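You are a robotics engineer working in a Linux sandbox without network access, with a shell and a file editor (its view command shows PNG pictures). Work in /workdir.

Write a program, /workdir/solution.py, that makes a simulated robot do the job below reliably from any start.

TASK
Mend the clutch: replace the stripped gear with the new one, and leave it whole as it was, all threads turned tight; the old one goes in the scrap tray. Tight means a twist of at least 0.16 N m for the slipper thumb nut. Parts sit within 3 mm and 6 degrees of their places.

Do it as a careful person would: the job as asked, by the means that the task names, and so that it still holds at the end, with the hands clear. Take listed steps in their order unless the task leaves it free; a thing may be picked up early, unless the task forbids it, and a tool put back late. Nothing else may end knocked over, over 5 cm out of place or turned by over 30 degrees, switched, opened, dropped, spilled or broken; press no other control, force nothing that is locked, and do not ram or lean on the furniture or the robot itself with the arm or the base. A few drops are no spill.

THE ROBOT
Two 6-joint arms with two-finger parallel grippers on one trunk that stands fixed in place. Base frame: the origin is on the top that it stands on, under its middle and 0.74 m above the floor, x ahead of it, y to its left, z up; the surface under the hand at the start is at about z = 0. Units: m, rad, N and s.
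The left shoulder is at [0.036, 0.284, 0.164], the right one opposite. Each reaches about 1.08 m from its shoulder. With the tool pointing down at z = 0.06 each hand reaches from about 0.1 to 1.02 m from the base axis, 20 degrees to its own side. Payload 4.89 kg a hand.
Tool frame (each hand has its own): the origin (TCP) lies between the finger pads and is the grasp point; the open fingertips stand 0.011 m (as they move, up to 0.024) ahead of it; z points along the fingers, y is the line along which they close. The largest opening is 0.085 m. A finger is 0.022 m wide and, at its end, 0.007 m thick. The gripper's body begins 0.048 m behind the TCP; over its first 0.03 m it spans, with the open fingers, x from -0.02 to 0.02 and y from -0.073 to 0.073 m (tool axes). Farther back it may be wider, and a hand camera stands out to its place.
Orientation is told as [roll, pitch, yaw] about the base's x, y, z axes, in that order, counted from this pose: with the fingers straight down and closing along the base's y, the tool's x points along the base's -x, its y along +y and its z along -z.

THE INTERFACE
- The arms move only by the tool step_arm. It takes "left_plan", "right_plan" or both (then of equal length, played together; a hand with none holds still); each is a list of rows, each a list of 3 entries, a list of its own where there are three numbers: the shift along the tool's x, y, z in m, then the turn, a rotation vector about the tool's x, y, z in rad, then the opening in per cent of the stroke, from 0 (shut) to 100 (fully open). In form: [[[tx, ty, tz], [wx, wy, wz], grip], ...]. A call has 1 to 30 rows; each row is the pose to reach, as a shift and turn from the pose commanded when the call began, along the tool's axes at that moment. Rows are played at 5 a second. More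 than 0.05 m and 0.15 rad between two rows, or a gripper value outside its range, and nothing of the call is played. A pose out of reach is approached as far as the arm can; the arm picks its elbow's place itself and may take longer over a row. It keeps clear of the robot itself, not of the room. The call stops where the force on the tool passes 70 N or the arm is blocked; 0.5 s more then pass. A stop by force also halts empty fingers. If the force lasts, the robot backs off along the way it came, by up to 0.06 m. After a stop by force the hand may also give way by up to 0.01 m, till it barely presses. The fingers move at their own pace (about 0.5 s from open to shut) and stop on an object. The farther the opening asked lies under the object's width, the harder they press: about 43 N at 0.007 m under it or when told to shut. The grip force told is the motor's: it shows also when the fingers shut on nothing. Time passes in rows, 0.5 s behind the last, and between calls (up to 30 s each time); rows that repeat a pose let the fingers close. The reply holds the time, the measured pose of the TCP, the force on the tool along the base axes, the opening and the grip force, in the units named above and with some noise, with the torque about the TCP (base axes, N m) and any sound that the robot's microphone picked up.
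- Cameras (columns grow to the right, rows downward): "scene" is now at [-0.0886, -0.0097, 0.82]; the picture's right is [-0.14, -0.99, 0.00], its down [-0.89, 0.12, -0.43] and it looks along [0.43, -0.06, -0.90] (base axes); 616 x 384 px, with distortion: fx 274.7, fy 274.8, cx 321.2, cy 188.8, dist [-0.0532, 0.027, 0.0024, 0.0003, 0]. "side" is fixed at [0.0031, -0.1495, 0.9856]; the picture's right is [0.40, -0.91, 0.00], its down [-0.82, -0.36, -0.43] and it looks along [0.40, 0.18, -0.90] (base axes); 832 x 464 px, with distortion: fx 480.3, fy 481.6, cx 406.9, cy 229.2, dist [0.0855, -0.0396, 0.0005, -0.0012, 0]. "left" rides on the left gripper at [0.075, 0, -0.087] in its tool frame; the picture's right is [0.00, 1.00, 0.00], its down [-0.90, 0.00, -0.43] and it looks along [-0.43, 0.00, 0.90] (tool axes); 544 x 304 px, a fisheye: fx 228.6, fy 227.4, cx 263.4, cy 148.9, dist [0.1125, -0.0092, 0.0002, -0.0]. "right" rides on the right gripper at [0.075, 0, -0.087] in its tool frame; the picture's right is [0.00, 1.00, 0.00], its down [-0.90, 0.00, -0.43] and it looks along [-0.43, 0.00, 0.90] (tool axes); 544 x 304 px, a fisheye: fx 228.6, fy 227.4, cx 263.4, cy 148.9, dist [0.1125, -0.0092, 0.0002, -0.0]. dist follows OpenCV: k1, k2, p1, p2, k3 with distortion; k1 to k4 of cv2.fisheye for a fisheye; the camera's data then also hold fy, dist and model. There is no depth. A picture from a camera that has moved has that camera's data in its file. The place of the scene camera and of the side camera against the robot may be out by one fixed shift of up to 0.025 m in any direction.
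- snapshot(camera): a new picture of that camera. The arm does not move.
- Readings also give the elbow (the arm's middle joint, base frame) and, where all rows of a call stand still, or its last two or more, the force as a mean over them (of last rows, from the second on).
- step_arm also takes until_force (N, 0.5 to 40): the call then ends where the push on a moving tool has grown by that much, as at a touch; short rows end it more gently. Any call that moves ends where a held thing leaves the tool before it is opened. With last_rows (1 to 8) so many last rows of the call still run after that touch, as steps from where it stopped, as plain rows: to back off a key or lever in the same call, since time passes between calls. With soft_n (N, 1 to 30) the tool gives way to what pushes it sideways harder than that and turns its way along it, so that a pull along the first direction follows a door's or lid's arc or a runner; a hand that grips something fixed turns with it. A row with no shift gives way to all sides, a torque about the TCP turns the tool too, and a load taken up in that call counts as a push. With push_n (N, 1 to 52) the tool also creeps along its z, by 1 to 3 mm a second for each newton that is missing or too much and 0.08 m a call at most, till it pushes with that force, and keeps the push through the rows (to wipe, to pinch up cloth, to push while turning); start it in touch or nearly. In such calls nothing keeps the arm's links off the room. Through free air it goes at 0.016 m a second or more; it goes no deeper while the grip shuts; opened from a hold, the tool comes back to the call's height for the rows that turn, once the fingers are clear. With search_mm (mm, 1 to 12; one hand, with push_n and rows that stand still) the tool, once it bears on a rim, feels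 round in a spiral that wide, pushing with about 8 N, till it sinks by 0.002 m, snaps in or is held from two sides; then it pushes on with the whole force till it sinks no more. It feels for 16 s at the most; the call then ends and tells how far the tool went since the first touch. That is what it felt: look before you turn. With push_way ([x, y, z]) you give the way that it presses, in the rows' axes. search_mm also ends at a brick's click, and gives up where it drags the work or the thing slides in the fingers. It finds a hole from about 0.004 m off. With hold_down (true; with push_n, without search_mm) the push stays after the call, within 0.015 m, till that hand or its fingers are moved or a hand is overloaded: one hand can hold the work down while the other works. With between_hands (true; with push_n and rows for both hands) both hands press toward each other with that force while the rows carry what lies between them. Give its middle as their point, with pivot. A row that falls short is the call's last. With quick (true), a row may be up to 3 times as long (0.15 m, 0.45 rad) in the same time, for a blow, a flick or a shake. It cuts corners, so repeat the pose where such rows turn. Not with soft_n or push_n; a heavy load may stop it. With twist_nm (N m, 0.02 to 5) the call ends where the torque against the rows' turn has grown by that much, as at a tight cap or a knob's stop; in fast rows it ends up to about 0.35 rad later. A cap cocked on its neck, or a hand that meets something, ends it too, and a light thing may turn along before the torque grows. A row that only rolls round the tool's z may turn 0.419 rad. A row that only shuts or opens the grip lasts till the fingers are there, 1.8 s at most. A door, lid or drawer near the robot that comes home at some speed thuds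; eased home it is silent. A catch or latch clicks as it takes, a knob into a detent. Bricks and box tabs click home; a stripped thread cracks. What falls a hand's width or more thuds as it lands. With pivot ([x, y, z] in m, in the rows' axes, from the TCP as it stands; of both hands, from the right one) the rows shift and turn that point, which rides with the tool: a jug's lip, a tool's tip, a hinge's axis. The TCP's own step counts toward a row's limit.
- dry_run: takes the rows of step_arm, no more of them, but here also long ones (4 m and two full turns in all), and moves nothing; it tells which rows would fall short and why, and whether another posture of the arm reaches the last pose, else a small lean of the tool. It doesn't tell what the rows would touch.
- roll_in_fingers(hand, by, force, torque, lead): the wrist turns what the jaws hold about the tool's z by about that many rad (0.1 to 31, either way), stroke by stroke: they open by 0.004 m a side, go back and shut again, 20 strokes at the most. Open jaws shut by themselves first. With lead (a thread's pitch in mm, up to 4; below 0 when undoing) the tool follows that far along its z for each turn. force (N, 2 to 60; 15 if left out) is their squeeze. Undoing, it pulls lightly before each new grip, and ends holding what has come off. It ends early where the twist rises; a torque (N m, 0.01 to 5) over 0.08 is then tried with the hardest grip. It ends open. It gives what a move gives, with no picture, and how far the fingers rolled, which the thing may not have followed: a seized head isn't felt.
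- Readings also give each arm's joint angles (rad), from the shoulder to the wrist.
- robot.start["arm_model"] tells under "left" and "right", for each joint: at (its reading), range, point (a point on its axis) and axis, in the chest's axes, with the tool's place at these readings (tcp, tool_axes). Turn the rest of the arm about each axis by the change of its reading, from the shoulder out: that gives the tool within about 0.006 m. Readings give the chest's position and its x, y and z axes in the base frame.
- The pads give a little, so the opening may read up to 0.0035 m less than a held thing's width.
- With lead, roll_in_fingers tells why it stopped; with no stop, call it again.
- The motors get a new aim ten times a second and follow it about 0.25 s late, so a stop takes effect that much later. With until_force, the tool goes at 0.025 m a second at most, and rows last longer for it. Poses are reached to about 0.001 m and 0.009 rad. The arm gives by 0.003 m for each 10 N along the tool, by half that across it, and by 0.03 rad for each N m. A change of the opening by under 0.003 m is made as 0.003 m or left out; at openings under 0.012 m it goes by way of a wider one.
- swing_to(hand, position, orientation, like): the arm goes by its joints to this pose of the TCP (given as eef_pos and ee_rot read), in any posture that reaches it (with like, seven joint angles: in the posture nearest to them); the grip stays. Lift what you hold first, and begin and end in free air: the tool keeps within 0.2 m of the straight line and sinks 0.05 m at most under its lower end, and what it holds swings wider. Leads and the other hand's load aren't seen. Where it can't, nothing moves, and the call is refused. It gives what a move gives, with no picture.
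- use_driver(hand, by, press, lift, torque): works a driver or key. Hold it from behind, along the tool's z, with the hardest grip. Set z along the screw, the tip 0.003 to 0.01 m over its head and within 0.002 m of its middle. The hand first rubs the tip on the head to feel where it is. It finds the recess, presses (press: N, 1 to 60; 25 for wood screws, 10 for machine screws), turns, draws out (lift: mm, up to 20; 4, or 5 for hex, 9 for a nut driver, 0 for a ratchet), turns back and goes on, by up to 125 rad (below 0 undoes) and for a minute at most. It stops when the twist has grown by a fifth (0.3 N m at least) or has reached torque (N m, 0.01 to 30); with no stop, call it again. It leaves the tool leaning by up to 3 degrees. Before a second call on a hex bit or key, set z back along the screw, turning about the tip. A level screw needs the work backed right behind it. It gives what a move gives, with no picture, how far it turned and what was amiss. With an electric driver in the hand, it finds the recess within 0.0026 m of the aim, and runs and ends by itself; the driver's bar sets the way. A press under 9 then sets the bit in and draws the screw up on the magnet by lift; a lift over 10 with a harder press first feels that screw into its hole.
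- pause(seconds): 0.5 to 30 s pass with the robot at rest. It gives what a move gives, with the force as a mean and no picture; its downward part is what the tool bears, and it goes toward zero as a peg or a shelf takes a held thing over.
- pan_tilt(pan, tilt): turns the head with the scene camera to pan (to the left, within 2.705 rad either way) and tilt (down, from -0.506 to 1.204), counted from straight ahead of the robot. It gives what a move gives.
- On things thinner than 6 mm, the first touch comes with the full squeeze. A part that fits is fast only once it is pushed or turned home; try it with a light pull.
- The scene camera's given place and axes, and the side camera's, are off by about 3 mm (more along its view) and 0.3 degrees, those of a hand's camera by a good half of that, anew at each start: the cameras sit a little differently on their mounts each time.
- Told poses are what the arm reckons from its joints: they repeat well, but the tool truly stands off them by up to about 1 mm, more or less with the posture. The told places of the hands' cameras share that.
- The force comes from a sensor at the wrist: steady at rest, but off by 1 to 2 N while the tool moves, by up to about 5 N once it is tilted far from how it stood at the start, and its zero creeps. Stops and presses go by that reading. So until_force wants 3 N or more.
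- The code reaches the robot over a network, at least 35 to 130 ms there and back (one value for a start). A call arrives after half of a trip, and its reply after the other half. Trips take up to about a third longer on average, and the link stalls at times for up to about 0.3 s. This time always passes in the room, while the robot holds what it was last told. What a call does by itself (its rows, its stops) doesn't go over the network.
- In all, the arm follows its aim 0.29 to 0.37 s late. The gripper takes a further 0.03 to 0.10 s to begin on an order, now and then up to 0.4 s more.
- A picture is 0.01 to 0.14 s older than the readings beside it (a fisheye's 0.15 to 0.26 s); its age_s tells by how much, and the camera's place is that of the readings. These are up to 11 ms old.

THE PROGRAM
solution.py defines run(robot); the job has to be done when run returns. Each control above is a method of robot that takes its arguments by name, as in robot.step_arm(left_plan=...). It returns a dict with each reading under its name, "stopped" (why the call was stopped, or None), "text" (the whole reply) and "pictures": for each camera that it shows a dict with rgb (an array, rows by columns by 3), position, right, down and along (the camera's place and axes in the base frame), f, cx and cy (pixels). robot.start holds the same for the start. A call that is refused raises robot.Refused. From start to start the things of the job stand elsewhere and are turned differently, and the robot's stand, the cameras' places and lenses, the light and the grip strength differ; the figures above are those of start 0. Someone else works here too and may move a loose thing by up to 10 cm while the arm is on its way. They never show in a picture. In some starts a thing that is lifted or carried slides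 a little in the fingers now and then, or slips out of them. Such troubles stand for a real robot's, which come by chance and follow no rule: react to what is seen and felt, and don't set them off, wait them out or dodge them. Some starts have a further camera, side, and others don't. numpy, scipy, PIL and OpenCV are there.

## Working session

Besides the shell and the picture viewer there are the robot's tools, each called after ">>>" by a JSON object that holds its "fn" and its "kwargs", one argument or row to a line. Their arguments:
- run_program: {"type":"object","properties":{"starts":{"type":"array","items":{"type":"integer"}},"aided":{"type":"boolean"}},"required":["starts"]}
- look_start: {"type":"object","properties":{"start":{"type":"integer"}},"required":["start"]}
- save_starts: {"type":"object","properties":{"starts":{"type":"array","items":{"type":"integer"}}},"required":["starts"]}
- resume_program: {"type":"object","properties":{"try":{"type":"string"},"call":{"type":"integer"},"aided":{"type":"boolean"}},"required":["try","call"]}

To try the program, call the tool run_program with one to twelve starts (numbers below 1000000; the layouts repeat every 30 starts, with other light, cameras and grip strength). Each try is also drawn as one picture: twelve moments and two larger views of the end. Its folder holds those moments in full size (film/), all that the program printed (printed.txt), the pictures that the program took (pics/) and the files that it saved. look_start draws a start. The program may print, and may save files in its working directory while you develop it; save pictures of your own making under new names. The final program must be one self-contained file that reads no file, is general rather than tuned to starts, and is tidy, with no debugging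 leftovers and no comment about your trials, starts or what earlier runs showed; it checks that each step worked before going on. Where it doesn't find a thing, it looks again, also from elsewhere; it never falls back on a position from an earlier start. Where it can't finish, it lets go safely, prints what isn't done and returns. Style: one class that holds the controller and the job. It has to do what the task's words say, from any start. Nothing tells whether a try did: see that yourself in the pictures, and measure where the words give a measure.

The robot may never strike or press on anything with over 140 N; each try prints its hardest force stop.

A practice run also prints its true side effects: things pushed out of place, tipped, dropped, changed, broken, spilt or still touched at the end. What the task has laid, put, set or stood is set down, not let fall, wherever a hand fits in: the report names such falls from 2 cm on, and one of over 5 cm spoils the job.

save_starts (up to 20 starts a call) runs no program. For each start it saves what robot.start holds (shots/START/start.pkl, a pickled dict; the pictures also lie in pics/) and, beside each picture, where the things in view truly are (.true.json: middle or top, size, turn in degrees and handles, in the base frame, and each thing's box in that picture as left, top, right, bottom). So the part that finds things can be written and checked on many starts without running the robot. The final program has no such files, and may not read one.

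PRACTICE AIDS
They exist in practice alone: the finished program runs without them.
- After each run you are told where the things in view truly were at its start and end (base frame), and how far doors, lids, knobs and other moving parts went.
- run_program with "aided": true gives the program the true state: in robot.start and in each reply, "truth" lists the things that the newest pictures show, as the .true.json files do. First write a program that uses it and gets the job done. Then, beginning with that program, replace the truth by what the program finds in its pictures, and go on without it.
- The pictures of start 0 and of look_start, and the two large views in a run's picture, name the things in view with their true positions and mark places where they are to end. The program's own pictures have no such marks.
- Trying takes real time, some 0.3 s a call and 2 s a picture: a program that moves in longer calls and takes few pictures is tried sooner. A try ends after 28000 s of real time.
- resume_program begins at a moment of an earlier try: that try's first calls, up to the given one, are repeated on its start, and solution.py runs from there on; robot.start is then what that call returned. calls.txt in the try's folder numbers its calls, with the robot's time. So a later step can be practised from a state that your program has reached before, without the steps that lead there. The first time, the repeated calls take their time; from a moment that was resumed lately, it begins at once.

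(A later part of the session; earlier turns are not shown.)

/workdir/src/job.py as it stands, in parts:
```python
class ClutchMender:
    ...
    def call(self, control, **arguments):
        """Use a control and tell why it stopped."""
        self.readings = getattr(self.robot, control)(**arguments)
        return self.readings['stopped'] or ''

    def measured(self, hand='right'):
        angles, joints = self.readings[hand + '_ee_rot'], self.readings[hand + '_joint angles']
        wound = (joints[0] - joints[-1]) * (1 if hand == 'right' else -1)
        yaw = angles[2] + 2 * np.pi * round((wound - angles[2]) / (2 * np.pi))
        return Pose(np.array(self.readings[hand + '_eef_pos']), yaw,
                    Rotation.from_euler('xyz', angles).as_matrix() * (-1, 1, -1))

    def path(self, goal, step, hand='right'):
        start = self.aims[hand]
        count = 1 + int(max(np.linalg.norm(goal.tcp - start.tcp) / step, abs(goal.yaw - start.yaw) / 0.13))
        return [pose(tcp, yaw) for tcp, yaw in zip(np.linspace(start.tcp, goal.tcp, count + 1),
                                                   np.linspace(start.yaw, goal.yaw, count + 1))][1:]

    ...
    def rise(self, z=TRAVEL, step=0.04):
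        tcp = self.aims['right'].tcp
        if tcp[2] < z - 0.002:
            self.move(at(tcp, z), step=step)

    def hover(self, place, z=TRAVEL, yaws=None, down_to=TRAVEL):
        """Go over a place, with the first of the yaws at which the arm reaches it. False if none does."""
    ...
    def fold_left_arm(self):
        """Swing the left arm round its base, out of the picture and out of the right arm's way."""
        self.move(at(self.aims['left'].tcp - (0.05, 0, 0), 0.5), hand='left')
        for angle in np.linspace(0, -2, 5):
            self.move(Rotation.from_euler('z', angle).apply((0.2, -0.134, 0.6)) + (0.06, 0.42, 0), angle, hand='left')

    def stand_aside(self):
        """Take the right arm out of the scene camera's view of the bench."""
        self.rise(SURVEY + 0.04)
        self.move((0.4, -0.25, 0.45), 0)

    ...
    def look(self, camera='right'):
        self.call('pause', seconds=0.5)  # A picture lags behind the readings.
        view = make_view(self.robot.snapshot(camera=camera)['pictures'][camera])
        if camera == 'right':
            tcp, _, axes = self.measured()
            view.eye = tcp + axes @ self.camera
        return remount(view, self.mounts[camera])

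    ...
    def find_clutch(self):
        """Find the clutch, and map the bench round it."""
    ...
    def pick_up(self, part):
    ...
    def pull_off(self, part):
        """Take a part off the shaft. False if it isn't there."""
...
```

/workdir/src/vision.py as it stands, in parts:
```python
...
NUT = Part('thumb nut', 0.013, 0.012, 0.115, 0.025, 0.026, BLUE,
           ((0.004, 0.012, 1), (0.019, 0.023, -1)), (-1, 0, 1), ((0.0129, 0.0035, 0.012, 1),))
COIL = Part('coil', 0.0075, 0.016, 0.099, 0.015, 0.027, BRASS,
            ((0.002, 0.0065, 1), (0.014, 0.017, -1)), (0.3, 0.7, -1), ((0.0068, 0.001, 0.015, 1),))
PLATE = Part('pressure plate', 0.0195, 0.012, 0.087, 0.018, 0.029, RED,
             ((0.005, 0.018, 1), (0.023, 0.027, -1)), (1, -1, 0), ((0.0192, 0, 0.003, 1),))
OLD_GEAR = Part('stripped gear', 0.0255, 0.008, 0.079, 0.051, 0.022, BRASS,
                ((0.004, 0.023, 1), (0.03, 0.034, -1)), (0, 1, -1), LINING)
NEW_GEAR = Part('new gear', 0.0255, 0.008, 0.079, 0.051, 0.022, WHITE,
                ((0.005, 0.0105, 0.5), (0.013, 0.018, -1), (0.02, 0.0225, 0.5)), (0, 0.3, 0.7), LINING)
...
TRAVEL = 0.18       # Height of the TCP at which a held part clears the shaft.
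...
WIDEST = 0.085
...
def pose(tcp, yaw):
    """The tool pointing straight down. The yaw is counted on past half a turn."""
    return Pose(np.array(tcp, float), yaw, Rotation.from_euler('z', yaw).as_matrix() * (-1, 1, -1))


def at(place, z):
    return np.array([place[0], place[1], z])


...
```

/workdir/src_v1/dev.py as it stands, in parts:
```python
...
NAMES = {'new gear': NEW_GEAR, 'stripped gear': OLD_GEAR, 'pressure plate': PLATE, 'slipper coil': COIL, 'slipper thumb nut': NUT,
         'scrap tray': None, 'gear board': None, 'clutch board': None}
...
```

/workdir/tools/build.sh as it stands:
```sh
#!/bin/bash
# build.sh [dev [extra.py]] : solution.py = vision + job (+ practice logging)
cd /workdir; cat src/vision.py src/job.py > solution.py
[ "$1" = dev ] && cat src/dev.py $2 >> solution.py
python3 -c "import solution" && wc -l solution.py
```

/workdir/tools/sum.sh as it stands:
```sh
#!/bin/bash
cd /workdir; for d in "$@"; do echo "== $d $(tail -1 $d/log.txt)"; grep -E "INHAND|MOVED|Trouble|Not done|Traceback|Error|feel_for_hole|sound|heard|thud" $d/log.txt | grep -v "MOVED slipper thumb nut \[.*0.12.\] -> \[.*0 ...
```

>>> {"fn": "run_program", "kwargs": {
  "starts": [17,25,101,102,103,104,105,106,107,108,109,118],
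  "aided": true
}}

```text
start 17: the program ran to its end; ended at 688 s after 264 calls; force stops 0; side effects: none; picture: runs/018_start17/film.png
truly, at the start (base frame, m): new gear middle [0.214, 0.163, 0.02], turned -69.0 degrees; pressure plate middle [0.24, 0.0, 0.093], turned -90.0 degrees; slipper coil middle [0.24, 0.0, 0.107], turned -90.0 degrees; slipper thumb nut middle [0.24, 0.0, 0.121], turned -90.0 degrees; stripped gear middle [0.24, 0.0, 0.083], turned -90.0 degrees; scrap tray top [0.332, -0.17, 0.004], turned -90.0 degrees; leaflet middle [0.554, 0.031, 0.133], turned -93.0 degrees; rod end middle [0.323, 0.305, 0.027], turned -90.0 degrees; short green coil middle [0.323, 0.359, 0.042], turned -90.0 degrees; leaflet middle [0.519, 0.51, 0.133], turned -90.0 degrees; buggy wheel middle [0.6, -0.32, 0.013], turned 90.0 degrees; scrap tray middle [0.332, -0.17, 0.012], turned -90.0 degrees
truly, at the end (base frame, m): new gear middle [0.241, 0.0, 0.083], turned -69.0 degrees; pressure plate middle [0.24, 0.0, 0.093], turned -89.0 degrees; slipper coil middle [0.24, 0.0, 0.107], turned -90.0 degrees; slipper thumb nut middle [0.24, 0.0, 0.121], turned -88.0 degrees; stripped gear middle [0.333, -0.17, 0.008], turned -90.0 degrees; scrap tray top [0.332, -0.17, 0.004], turned -90.0 degrees
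The clutch is mended.

start 25: the program ran to its end; ended at 710 s after 266 calls; force stops 0; side effects: none; picture: runs/018_start25/film.png
truly, at the start (base frame, m): new gear middle [0.186, 0.172, 0.02], turned -90.0 degrees; pressure plate middle [0.24, 0.0, 0.093], turned -90.0 degrees; slipper coil middle [0.24, 0.0, 0.107], turned -90.0 degrees; slipper thumb nut middle [0.24, 0.0, 0.121], turned -90.0 degrees; stripped gear middle [0.24, 0.0, 0.083], turned -90.0 degrees; scrap tray top [0.332, -0.17, 0.004], turned -90.0 degrees; leaflet middle [0.524, -0.02, 0.133], turned -89.0 degrees; leaflet middle [0.519, 0.51, 0.133], turned -90.0 degrees; buggy wheel middle [0.6, -0.32, 0.013], turned 90.0 degrees; short green coil middle [0.323, 0.359, 0.042], turned -90.0 degrees; rod end middle [0.323, 0.305, 0.027], turned -90.0 degrees; scrap tray middle [0.332, -0.17, 0.012], turned -90.0 degrees; buggy wheel middle [0.615, -0.4, 0.013], turned 115.0 degrees; buggy wheel middle [0.53, -0.43, 0.013], turned 165.0 degrees
truly, at the end (base frame, m): new gear middle [0.24, 0.0, 0.083], turned -90.0 degrees; pressure plate middle [0.24, 0.0, 0.093], turned -85.0 degrees; slipper thumb nut middle [0.24, 0.0, 0.121], turned -93.0 degrees; stripped gear middle [0.333, -0.17, 0.008], turned -90.0 degrees; scrap tray top [0.332, -0.17, 0.004], turned -90.0 degrees; leaflet middle [0.524, -0.02, 0.133], turned -89.0 degrees
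The clutch is mended.

start 101: the program ran to its end; ended at 693 s after 266 calls; force stops 0; side effects: none; picture: runs/018_start101/film.png
truly, at the start (base frame, m): new gear middle [0.153, 0.121, 0.02], turned -59.0 degrees; pressure plate middle [0.24, -0.05, 0.093], turned -90.0 degrees; slipper coil middle [0.24, -0.05, 0.107], turned -90.0 degrees; slipper thumb nut middle [0.24, -0.05, 0.121], turned -90.0 degrees; stripped gear middle [0.24, -0.05, 0.083], turned -90.0 degrees; scrap tray top [0.332, -0.22, 0.004], turned -90.0 degrees; buggy wheel middle [0.6, -0.37, 0.013], turned 90.0 degrees; buggy wheel middle [0.615, -0.45, 0.013], turned 115.0 degrees; leaflet middle [0.551, -0.096, 0.133], turned -87.0 degrees; buggy wheel middle [0.53, -0.48, 0.013], turned 165.0 degrees; buggy wheel middle [0.59, -0.53, 0.013], turned 140.0 degrees; rod end middle [0.323, 0.255, 0.027], turned -90.0 degrees; short green coil middle [0.323, 0.309, 0.042], turned -90.0 degrees; scrap tray middle [0.332, -0.22, 0.012], turned -90.0 degrees; leaflet middle [0.519, 0.46, 0.133], turned -90.0 degrees; peg board middle [0.285, 0.282, 0.01], turned -90.0 degrees
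truly, at the end (base frame, m): new gear middle [0.24, -0.05, 0.083], turned -59.0 degrees; pressure plate middle [0.24, -0.05, 0.093], turned -89.0 degrees; slipper coil middle [0.24, -0.05, 0.107], turned -89.0 degrees; slipper thumb nut middle [0.24, -0.05, 0.121], turned -94.0 degrees; stripped gear middle [0.332, -0.22, 0.008], turned -90.0 degrees; scrap tray top [0.332, -0.22, 0.004], turned -90.0 degrees; leaflet middle [0.551, -0.096, 0.133], turned -87.0 degrees
The clutch is mended.

start 102: the program ran to its end; ended at 721 s after 274 calls; force stops 0; side effects: none; picture: runs/018_start102/film.png
truly, at the start (base frame, m): new gear middle [0.315, 0.129, 0.02], turned -91.0 degrees; pressure plate middle [0.24, 0.0, 0.093], turned -90.0 degrees; slipper coil middle [0.24, 0.0, 0.107], turned -90.0 degrees; slipper thumb nut middle [0.24, 0.0, 0.121], turned -90.0 degrees; stripped gear middle [0.24, 0.0, 0.083], turned -90.0 degrees; scrap tray top [0.332, -0.17, 0.004], turned -90.0 degrees; leaflet middle [0.569, 0.02, 0.133], turned -91.0 degrees; buggy wheel middle [0.6, -0.32, 0.013], turned 90.0 degrees; buggy wheel middle [0.615, -0.4, 0.013], turned 115.0 degrees; buggy wheel middle [0.53, -0.43, 0.013], turned 165.0 degrees; scrap tray middle [0.332, -0.17, 0.012], turned -90.0 degrees; gear board middle [0.359, 0.129, 0.011], turned -91.0 degrees; buggy wheel middle [0.59, -0.48, 0.013], turned 140.0 degrees; rod end middle [0.323, 0.305, 0.027], turned -90.0 degrees; short green coil middle [0.323, 0.359, 0.042], turned -90.0 degrees
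truly, at the end (base frame, m): new gear middle [0.24, 0.0, 0.083], turned -91.0 degrees; pressure plate middle [0.24, 0.0, 0.093], turned -44.0 degrees; slipper coil middle [0.24, 0.001, 0.107], turned -90.0 degrees; slipper thumb nut middle [0.24, 0.0, 0.121], turned -92.0 degrees; stripped gear middle [0.333, -0.169, 0.008], turned -90.0 degrees; scrap tray top [0.332, -0.17, 0.004], turned -90.0 degrees
Trouble: the pressure plate slipped out of the fingers. The clutch is mended.

start 103: the program ran to its end; ended at 731 s after 270 calls; force stops 0; side effects: none; picture: runs/018_start103/film.png
truly, at the start (base frame, m): new gear middle [0.102, 0.257, 0.02], turned -108.0 degrees; pressure plate middle [0.19, 0.05, 0.093], turned -90.0 degrees; slipper coil middle [0.19, 0.05, 0.107], turned -90.0 degrees; slipper thumb nut middle [0.19, 0.05, 0.121], turned -90.0 degrees; stripped gear middle [0.19, 0.05, 0.083], turned -90.0 degrees; scrap tray top [0.282, -0.12, 0.004], turned -90.0 degrees; leaflet middle [0.468, 0.56, 0.133], turned -90.0 degrees; leaflet middle [0.511, 0.073, 0.133], turned -91.0 degrees; short green coil middle [0.273, 0.409, 0.042], turned -90.0 degrees; rod end middle [0.273, 0.355, 0.027], turned -90.0 degrees; scrap tray middle [0.282, -0.12, 0.012], turned -90.0 degrees
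truly, at the end (base frame, m): new gear middle [0.19, 0.051, 0.083], turned -108.0 degrees; pressure plate middle [0.19, 0.051, 0.093], turned -90.0 degrees; slipper coil middle [0.19, 0.049, 0.107], turned -90.0 degrees; slipper thumb nut middle [0.19, 0.05, 0.121], turned -93.0 degrees; stripped gear middle [0.281, -0.119, 0.008], turned -90.0 degrees; scrap tray top [0.282, -0.12, 0.004], turned -90.0 degrees
The clutch is mended.

start 104: the program ran to its end; ended at 707 s after 271 calls; force stops 0; side effects: none; picture: runs/018_start104/film.png
truly, at the start (base frame, m): new gear middle [0.299, 0.164, 0.02], turned -116.0 degrees; pressure plate middle [0.24, 0.05, 0.093], turned -90.0 degrees; slipper coil middle [0.24, 0.05, 0.107], turned -90.0 degrees; slipper thumb nut middle [0.24, 0.05, 0.121], turned -90.0 degrees; stripped gear middle [0.24, 0.05, 0.083], turned -90.0 degrees; scrap tray top [0.332, -0.12, 0.004], turned -90.0 degrees; leaflet middle [0.555, 0.044, 0.133], turned -90.0 degrees; scrap tray middle [0.332, -0.12, 0.012], turned -90.0 degrees; buggy wheel middle [0.6, -0.27, 0.013], turned 90.0 degrees; rod end middle [0.323, 0.355, 0.027], turned -90.0 degrees; short green coil middle [0.323, 0.409, 0.042], turned -90.0 degrees; gear board middle [0.339, 0.145, 0.011], turned -116.0 degrees; clutch board middle [0.205, -0.155, 0.011], turned -90.0 degrees; leaflet middle [0.519, 0.56, 0.133], turned -90.0 degrees
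truly, at the end (base frame, m): new gear middle [0.24, 0.05, 0.083], turned -116.0 degrees; pressure plate middle [0.24, 0.05, 0.093], turned -113.0 degrees; slipper coil middle [0.239, 0.05, 0.107], turned -76.0 degrees; slipper thumb nut middle [0.24, 0.05, 0.121], turned -92.0 degrees; stripped gear middle [0.332, -0.12, 0.008], turned -90.0 degrees; scrap tray top [0.332, -0.12, 0.004], turned -90.0 degrees
The clutch is mended.

start 105: the program ran to its end; ended at 734 s after 269 calls; force stops 0; side effects: none; picture: runs/018_start105/film.png
truly, at the start (base frame, m): new gear middle [0.073, 0.151, 0.02], turned -56.0 degrees; pressure plate middle [0.19, 0.0, 0.093], turned -90.0 degrees; slipper coil middle [0.19, 0.0, 0.107], turned -90.0 degrees; slipper thumb nut middle [0.19, 0.0, 0.121], turned -90.0 degrees; stripped gear middle [0.19, 0.0, 0.083], turned -90.0 degrees; scrap tray top [0.282, -0.17, 0.004], turned -90.0 degrees; leaflet middle [0.487, -0.017, 0.133], turned -87.0 degrees; buggy wheel middle [0.55, -0.32, 0.013], turned 90.0 degrees; buggy wheel middle [0.565, -0.4, 0.013], turned 115.0 degrees; buggy wheel middle [0.48, -0.43, 0.013], turned 165.0 degrees
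truly, at the end (base frame, m): new gear middle [0.19, 0.0, 0.083], turned -56.0 degrees; pressure plate middle [0.19, 0.0, 0.093], turned -90.0 degrees; slipper coil middle [0.19, 0.0, 0.107], turned -90.0 degrees; slipper thumb nut middle [0.19, 0.0, 0.121], turned -90.0 degrees; stripped gear middle [0.282, -0.171, 0.008], turned -90.0 degrees; scrap tray top [0.282, -0.17, 0.004], turned -90.0 degrees; leaflet middle [0.487, -0.017, 0.133], turned -87.0 degrees
The clutch is mended.

start 106: the program ran to its end; ended at 716 s after 266 calls; force stops 0; side effects: none; picture: runs/018_start106/film.png
truly, at the start (base frame, m): new gear middle [0.174, 0.255, 0.02], turned -99.0 degrees; pressure plate middle [0.19, 0.05, 0.093], turned -90.0 degrees; slipper coil middle [0.19, 0.05, 0.107], turned -90.0 degrees; slipper thumb nut middle [0.19, 0.05, 0.121], turned -90.0 degrees; stripped gear middle [0.19, 0.05, 0.083], turned -90.0 degrees; scrap tray top [0.282, -0.12, 0.004], turned -90.0 degrees; leaflet middle [0.522, 0.035, 0.133], turned -91.0 degrees; leaflet middle [0.468, 0.56, 0.133], turned -90.0 degrees; buggy wheel middle [0.55, -0.27, 0.013], turned 90.0 degrees; short green coil middle [0.273, 0.409, 0.042], turned -90.0 degrees; rod end middle [0.273, 0.355, 0.027], turned -90.0 degrees; scrap tray middle [0.282, -0.12, 0.012], turned -90.0 degrees; buggy wheel middle [0.565, -0.35, 0.013], turned 115.0 degrees; peg board middle [0.235, 0.382, 0.01], turned -90.0 degrees; spring cup middle [0.201, 0.355, 0.019], turned -90.0 degrees; gear board middle [0.218, 0.248, 0.011], turned -99.0 degrees
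truly, at the end (base frame, m): new gear middle [0.19, 0.05, 0.083], turned -98.0 degrees; pressure plate middle [0.19, 0.05, 0.093], turned -87.0 degrees; slipper coil middle [0.19, 0.05, 0.107], turned -89.0 degrees; slipper thumb nut middle [0.19, 0.05, 0.121], turned -89.0 degrees; stripped gear middle [0.28, -0.119, 0.008], turned -90.0 degrees; scrap tray top [0.282, -0.12, 0.004], turned -90.0 degrees
The clutch is mended.

start 107: the program ran to its end; ended at 693 s after 265 calls; force stops 0; side effects: none; picture: runs/018_start107/film.png
truly, at the start (base frame, m): new gear middle [0.214, 0.163, 0.02], turned -69.0 degrees; pressure plate middle [0.24, 0.0, 0.093], turned -90.0 degrees; slipper coil middle [0.24, 0.0, 0.107], turned -90.0 degrees; slipper thumb nut middle [0.24, 0.0, 0.121], turned -90.0 degrees; stripped gear middle [0.24, 0.0, 0.083], turned -90.0 degrees; scrap tray top [0.332, -0.17, 0.004], turned -90.0 degrees; leaflet middle [0.554, 0.031, 0.133], turned -93.0 degrees; leaflet middle [0.519, 0.51, 0.133], turned -90.0 degrees; short green coil middle [0.323, 0.359, 0.042], turned -90.0 degrees; rod end middle [0.323, 0.305, 0.027], turned -90.0 degrees; buggy wheel middle [0.6, -0.32, 0.013], turned 90.0 degrees; scrap tray middle [0.332, -0.17, 0.012], turned -90.0 degrees; peg board middle [0.285, 0.332, 0.01], turned -90.0 degrees; spring cup middle [0.251, 0.305, 0.019], turned -90.0 degrees; gear board middle [0.256, 0.178, 0.011], turned -69.0 degrees
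truly, at the end (base frame, m): new gear middle [0.24, 0.0, 0.083], turned -69.0 degrees; pressure plate middle [0.24, 0.0, 0.093], turned -89.0 degrees; slipper coil middle [0.24, 0.0, 0.107], turned -90.0 degrees; slipper thumb nut middle [0.24, 0.0, 0.121], turned -94.0 degrees; stripped gear middle [0.332, -0.169, 0.008], turned -90.0 degrees; scrap tray top [0.332, -0.17, 0.004], turned -90.0 degrees
The clutch is mended.

start 108: the program ran to its end; ended at 723 s after 267 calls; force stops 0; side effects: none; picture: runs/018_start108/film.png
truly, at the start (base frame, m): new gear middle [0.103, 0.104, 0.02], turned -52.0 degrees; pressure plate middle [0.24, 0.05, 0.093], turned -90.0 degrees; slipper coil middle [0.24, 0.05, 0.107], turned -90.0 degrees; slipper thumb nut middle [0.24, 0.05, 0.121], turned -90.0 degrees; stripped gear middle [0.24, 0.05, 0.083], turned -90.0 degrees; scrap tray top [0.332, -0.12, 0.004], turned -90.0 degrees; leaflet middle [0.537, 0.087, 0.133], turned -96.0 degrees; leaflet middle [0.519, 0.56, 0.133], turned -90.0 degrees; buggy wheel middle [0.6, -0.27, 0.013], turned 90.0 degrees; buggy wheel middle [0.615, -0.35, 0.013], turned 115.0 degrees; scrap tray middle [0.332, -0.12, 0.012], turned -90.0 degrees; buggy wheel middle [0.53, -0.38, 0.013], turned 165.0 degrees; short green coil middle [0.323, 0.409, 0.042], turned -90.0 degrees; buggy wheel middle [0.59, -0.43, 0.013], turned 140.0 degrees; rod end middle [0.323, 0.355, 0.027], turned -90.0 degrees
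truly, at the end (base frame, m): new gear middle [0.24, 0.05, 0.083], turned -47.0 degrees; pressure plate middle [0.24, 0.05, 0.093], turned -80.0 degrees; slipper coil middle [0.24, 0.05, 0.107], turned -89.0 degrees; slipper thumb nut middle [0.24, 0.05, 0.121], turned -93.0 degrees; stripped gear middle [0.333, -0.119, 0.008], turned -90.0 degrees; scrap tray top [0.332, -0.12, 0.004], turned -90.0 degrees
The clutch is mended.

start 109: the program ran to its end; ended at 740 s after 283 calls; force stops 0; side effects: none; picture: runs/018_start109/film.png
truly, at the start (base frame, m): new gear middle [0.194, 0.146, 0.02], turned -115.0 degrees; pressure plate middle [0.14, -0.05, 0.093], turned -90.0 degrees; slipper coil middle [0.14, -0.05, 0.107], turned -90.0 degrees; slipper thumb nut middle [0.14, -0.05, 0.121], turned -90.0 degrees; stripped gear middle [0.14, -0.05, 0.083], turned -90.0 degrees; scrap tray top [0.232, -0.22, 0.004], turned -90.0 degrees; leaflet middle [0.464, -0.095, 0.133], turned -94.0 degrees; buggy wheel middle [0.5, -0.37, 0.013], turned 90.0 degrees; buggy wheel middle [0.43, -0.48, 0.013], turned 165.0 degrees; buggy wheel middle [0.515, -0.45, 0.013], turned 115.0 degrees; buggy wheel middle [0.49, -0.53, 0.013], turned 140.0 degrees; scrap tray middle [0.232, -0.22, 0.012], turned -90.0 degrees; gear board middle [0.234, 0.128, 0.011], turned -115.0 degrees
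truly, at the end (base frame, m): new gear middle [0.141, -0.05, 0.083], turned -115.0 degrees; pressure plate middle [0.14, -0.05, 0.093], turned -90.0 degrees; slipper coil middle [0.14, -0.05, 0.107], turned -90.0 degrees; slipper thumb nut middle [0.14, -0.05, 0.121], turned -19.0 degrees; stripped gear middle [0.233, -0.22, 0.008], turned -90.0 degrees; scrap tray top [0.232, -0.22, 0.004], turned -90.0 degrees; leaflet middle [0.464, -0.095, 0.133], turned -94.0 degrees
Trouble: the thumb nut has moved. The clutch is mended.

start 118: the program ran to its end; ended at 703 s after 269 calls; force stops 0; side effects: none; picture: runs/018_start118/film.png
truly, at the start (base frame, m): new gear middle [0.089, 0.136, 0.02], turned -54.0 degrees; pressure plate middle [0.24, 0.0, 0.093], turned -90.0 degrees; slipper coil middle [0.24, 0.0, 0.107], turned -90.0 degrees; slipper thumb nut middle [0.24, 0.0, 0.121], turned -90.0 degrees; stripped gear middle [0.24, 0.0, 0.083], turned -90.0 degrees; scrap tray top [0.332, -0.17, 0.004], turned -90.0 degrees; buggy wheel middle [0.6, -0.32, 0.013], turned 90.0 degrees; leaflet middle [0.557, -0.009, 0.133], turned -85.0 degrees; buggy wheel middle [0.615, -0.4, 0.013], turned 115.0 degrees; buggy wheel middle [0.53, -0.43, 0.013], turned 165.0 degrees; buggy wheel middle [0.59, -0.48, 0.013], turned 140.0 degrees; rod end middle [0.323, 0.305, 0.027], turned -90.0 degrees; scrap tray middle [0.332, -0.17, 0.012], turned -90.0 degrees; short green coil middle [0.323, 0.359, 0.042], turned -90.0 degrees
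truly, at the end (base frame, m): new gear middle [0.24, 0.0, 0.083], turned -47.0 degrees; pressure plate middle [0.24, 0.0, 0.093], turned -88.0 degrees; slipper coil middle [0.241, 0.0, 0.107], turned -90.0 degrees; slipper thumb nut middle [0.24, 0.0, 0.121], turned -94.0 degrees; stripped gear middle [0.332, -0.169, 0.008], turned -90.0 degrees; scrap tray top [0.332, -0.17, 0.004], turned -90.0 degrees
The clutch is mended.
```

```bash
cd /workdir && N=9 tools/sum.sh runs/018* | cut -c1-170; tail -32 runs/018_start109/log.txt | cut -c1-260
```

```text
== runs/018_start101 CLOCK 692.8 calls 266
    40 INHAND slipper thumb nut [ 0.4  0.  20.8  0. ] -> [-0.  -0.1 21.   2. ] t 242.4
== runs/018_start102 CLOCK 721.3 calls 274
    40 INHAND slipper thumb nut [-1.  -0.3 20.3  0. ] -> [-0.1  0.1 18.3  1. ] t 241.5
    173 step_arm heard: thud | stopped in row 5 (right hand): the held thing left the tool; the commanded pose is now the measured one t 435.2
    173 INHAND pressure plate [-0.9  0.  23.   0. ] -> [  0.2   1.9 173.3   2. ] t 435.2
Trouble: the pressure plate slipped out of the fingers.
== runs/018_start103 CLOCK 731.2 calls 270
186 feel_for_hole -> None | tcp [0.1896, 0.0505, 0.1141] F [0.0, -1.3, 1.7] w 0.0178
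== runs/018_start104 CLOCK 706.8 calls 271
183 feel_for_hole -> None | tcp [0.2403, 0.0501, 0.1159] F [-0.3, -0.2, 1.0] w 0.0166
== runs/018_start105 CLOCK 734.3 calls 269
== runs/018_start106 CLOCK 715.5 calls 266
== runs/018_start107 CLOCK 692.9 calls 265
182 feel_for_hole -> None | tcp [0.2402, 0.0017, 0.1157] F [-0.3, -0.4, 0.3] w 0.018
== runs/018_start108 CLOCK 723.1 calls 267
    46 INHAND slipper thumb nut [ 0.2 -0.3 19.9  0. ] -> [-0.7 -0.3 19.3  2. ] t 264.9
184 feel_for_hole -> None | tcp [0.24, 0.0498, 0.1153] F [-0.7, -0.2, 1.5] w 0.0179
    185 INHAND pressure plate [ 0.1 -0.1 23.1  0. ] -> [ 0.1 -0.1 21.   0. ] t 465.4
== runs/018_start109 CLOCK 739.9 calls 283
    41 INHAND slipper thumb nut [ 0.  -0.1 20.   0. ] -> [-0.9 -0.2 18.   1. ] t 246.4
152 feel_for_hole -> None | tcp [0.1407, -0.0501, 0.1014] F [-0.7, -0.3, -0.1] w 0.0513
    228 MOVED slipper thumb nut [0.23, -0.011, 0.006] -> [0.249, -0.087, 0.006] -22.0 0 t 525.2 hand [0.2299, -0.0111, 0.0661]
Trouble: the thumb nut has moved.
== runs/018_start118 CLOCK 703.0 calls 269
== runs/018_start17 CLOCK 688.5 calls 264
    39 INHAND slipper thumb nut [ 0.5 -0.2 21.3  0. ] -> [-0.  -0.2 20.9  2. ] t 237.6
    47 INHAND slipper thumb nut [-0.  -0.2 20.9  2. ] -> [ 0.3 -0.2 21.3  0. ] t 252.7
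== runs/018_start25 CLOCK 710.4 calls 266
    39 INHAND slipper thumb nut [-0.7 -0.4 20.   0. ] -> [-0.6 -0.7 18.7  2. ] t 245.7
152 feel_for_hole -> None | tcp [0.2409, -0.0002, 0.1013] F [-0.3, 0.2, 0.7] w 0.0512
230 sight view thumb nut [ 0.2297 -0.0114  0.    ] 0.0080 -> [] 
Trouble: the thumb nut has moved.
235 sight view thumb nut [ 0.2297 -0.0114  0.    ] 0.0200 -> [] 
239 sight view thumb nut [ 0.2297 -0.0114  0.    ] 0.1339 -> [[ 0.2491 -0.0871  0.    ]] 
243 sight view thumb nut [ 0.2491 -0.0871  0.    ] 0.0200 -> [[ 0.249  -0.0869  0.    ]] 
243 find thumb nut -> [ 0.249  -0.0869  0.    ] 
243 free_yaws thumb nut [ 0.249  -0.0869  0.    ] -> [1.5526 0.9243 2.1809 2.4951] 
246 lower 0.0660 6 0.0050 -> False | tcp [0.2492, -0.0871, 0.0658] F [-0.7, -0.1, 0.1] w 0.0401
248 sight view thumb nut [ 0.249  -0.0869  0.    ] 0.0080 -> [[ 0.2492 -0.0871  0.    ]] 
251 lower 0.0260 -> False | tcp [0.2493, -0.0876, 0.0259] F [-0.7, -0.5, -0.3] w 0.0401
252 seize thumb nut [ 0.2492 -0.0871  0.    ] -> None | tcp [0.2492, -0.0876, 0.0259] F [-1.1, -0.6, -0.1] w 0.0248 in_hand [-0.0005  0.      0.0259] [([0.249, -0.087, 0.006], -21.0, 0)]
258 in-hand fit thumb nut [-0.05  0.    0.  ] 0.83
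260 lower 0.1429 -> True | tcp [0.1401, -0.0506, 0.1472] F [-0.8, -0.8, -0.5] w 0.0248
263 slip_on 0.1210 -> None  in_hand [-0.0005  0.      0.0259] []
267 height_on_shaft view thumb nut [ 0.1397 -0.0499] -> 0.0066 
    271 roll_in_fingers fingers rolled: 18.85 t 636.9
    271 MOVED slipper thumb nut [0.14, -0.05, 0.127] -> [0.14, -0.05, 0.124] -20.0 0 t 636.9 hand [0.1401, -0.0511, 0.1438]
271 roll 1 ->  | tcp [0.1401, -0.0511, 0.1438] F [-1.0, 0.1, -0.6] w 0.0381
    272 roll_in_fingers fingers rolled: 15.708 t 698.7
    272 MOVED slipper thumb nut [0.14, -0.05, 0.124] -> [0.14, -0.05, 0.121] 161.0 0 t 698.7 hand [0.1403, -0.0497, 0.1409]
272 roll 1 ->  | tcp [0.1403, -0.0497, 0.1409] F [-0.7, 0.1, -0.6] w 0.0381
    273 roll_in_fingers fingers rolled: 2.601 | stopped: the twist at the wrist rose to the torque asked for t 725.2
273 roll 1 -> the twist at the wrist rose to the torque asked for | tcp [0.1401, -0.0496, 0.1403] F [-0.6, 0.0, -0.4] w 0.0381
279 height_on_shaft view thumb nut [ 0.1397 -0.0499] -> 0.0004 
281 screw_on thumb nut -> None  in_hand [-0.0005  0.      0.0259] [([0.14, -0.05, 0.121], -19.0, 0)]
The clutch is mended.
END new gear [0.141, -0.05, 0.083] -115.0 0
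END pressure plate [0.14, -0.05, 0.093] -90.0 0
END slipper coil [0.14, -0.05, 0.107] -90.0 0
END slipper thumb nut [0.14, -0.05, 0.121] -19.0 0
END stripped gear [0.233, -0.22, 0.008] -90.0 0
CLOCK 739.9 calls 283
```

```bash
cd /workdir && cp src/*.py src_v1/ && cat > tools/e8.py <<'EOF'

def experiment(m):
    spy = m.robot
    rng = np.random.default_rng(int(abs(spy.start['right_eef_pos'][0] * 1e4 + spy.start['left_eef_pos'][1] * 1e6)))
    m.fold_left_arm(); m.find_clutch()
    for part in (NUT, COIL, PLATE, OLD_GEAR, NEW_GEAR):
        name = next(n for n, p in NAMES.items() if p is part)
        try:
            if part is NEW_GEAR: m.pick_up(part); goal = m.shaft
            else:
                if not m.pull_off(part): print('NOT ON SHAFT', name); continue
                a = rng.uniform(-.8, .8)
                goal = m.tray if part is OLD_GEAR else m.shaft + .1 * np.array([np.cos(a), np.sin(a)])
            m.rise()
            way = m.path(pose(at(goal, TRAVEL), np.clip(m.aims['right'].yaw + rng.uniform(-1, 1), -1.4, 3.1)), 0.02)
            way += [way[-1]] * 2
            rows = m.rows(way); k = rng.integers(len(way) // 4, len(way) - 1)
            for r in rows[k:]: r[2] = 100 * (part.width + .012) / WIDEST
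            m.call('step_arm', right_plan=rows); m.aims['right'] = m.measured(); m.opening = part.width + .012
            m.feet[part] = at(m.measured().tcp, 0); m.held = None
            m.call('pause', seconds=4); m.look()
            print('DROP', name, k, len(way), way[k].tcp, '->', spy.T[name]['centre'], spy.T[name]['tilt'])
        except RuntimeError as e: print('ERR', name, e); m.rise()
    m.stand_aside(); m.look('scene')
    print('STATE at call', spy.n)
    pickle.dump({k: ({p.name: f for p, f in v.items()} if k == 'feet' else v) for k, v in vars(m).items() if k not in ('robot', 'readings', 'aims', 'held')}, open('state.bin', 'wb'))
    for name, part in NAMES.items():
        if part is None: continue
        t = spy.T[name]; print('LANDED', name, np.array(t['centre']) - at(m.shaft, 0), {k: v for k, v in t.items() if k not in ('name', 'centre', 'box', 'size')})
    for name, part in NAMES.items():
        if part is None: continue
        c = np.array(spy.T[name]['centre'])
        if c[2] < -.01 or c[0] > m.shaft[0] + .2: continue
        for yaw in (0, np.pi / 2, np.pi):
            try:
                if m.hover(c, TRAVEL, [yaw]): m.look(); print('VIEW', name, spy.n)
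            except RuntimeError as e: print('ERR', e)
EOF
tools/build.sh dev tools/e8.py
```

```text
853 solution.py
```

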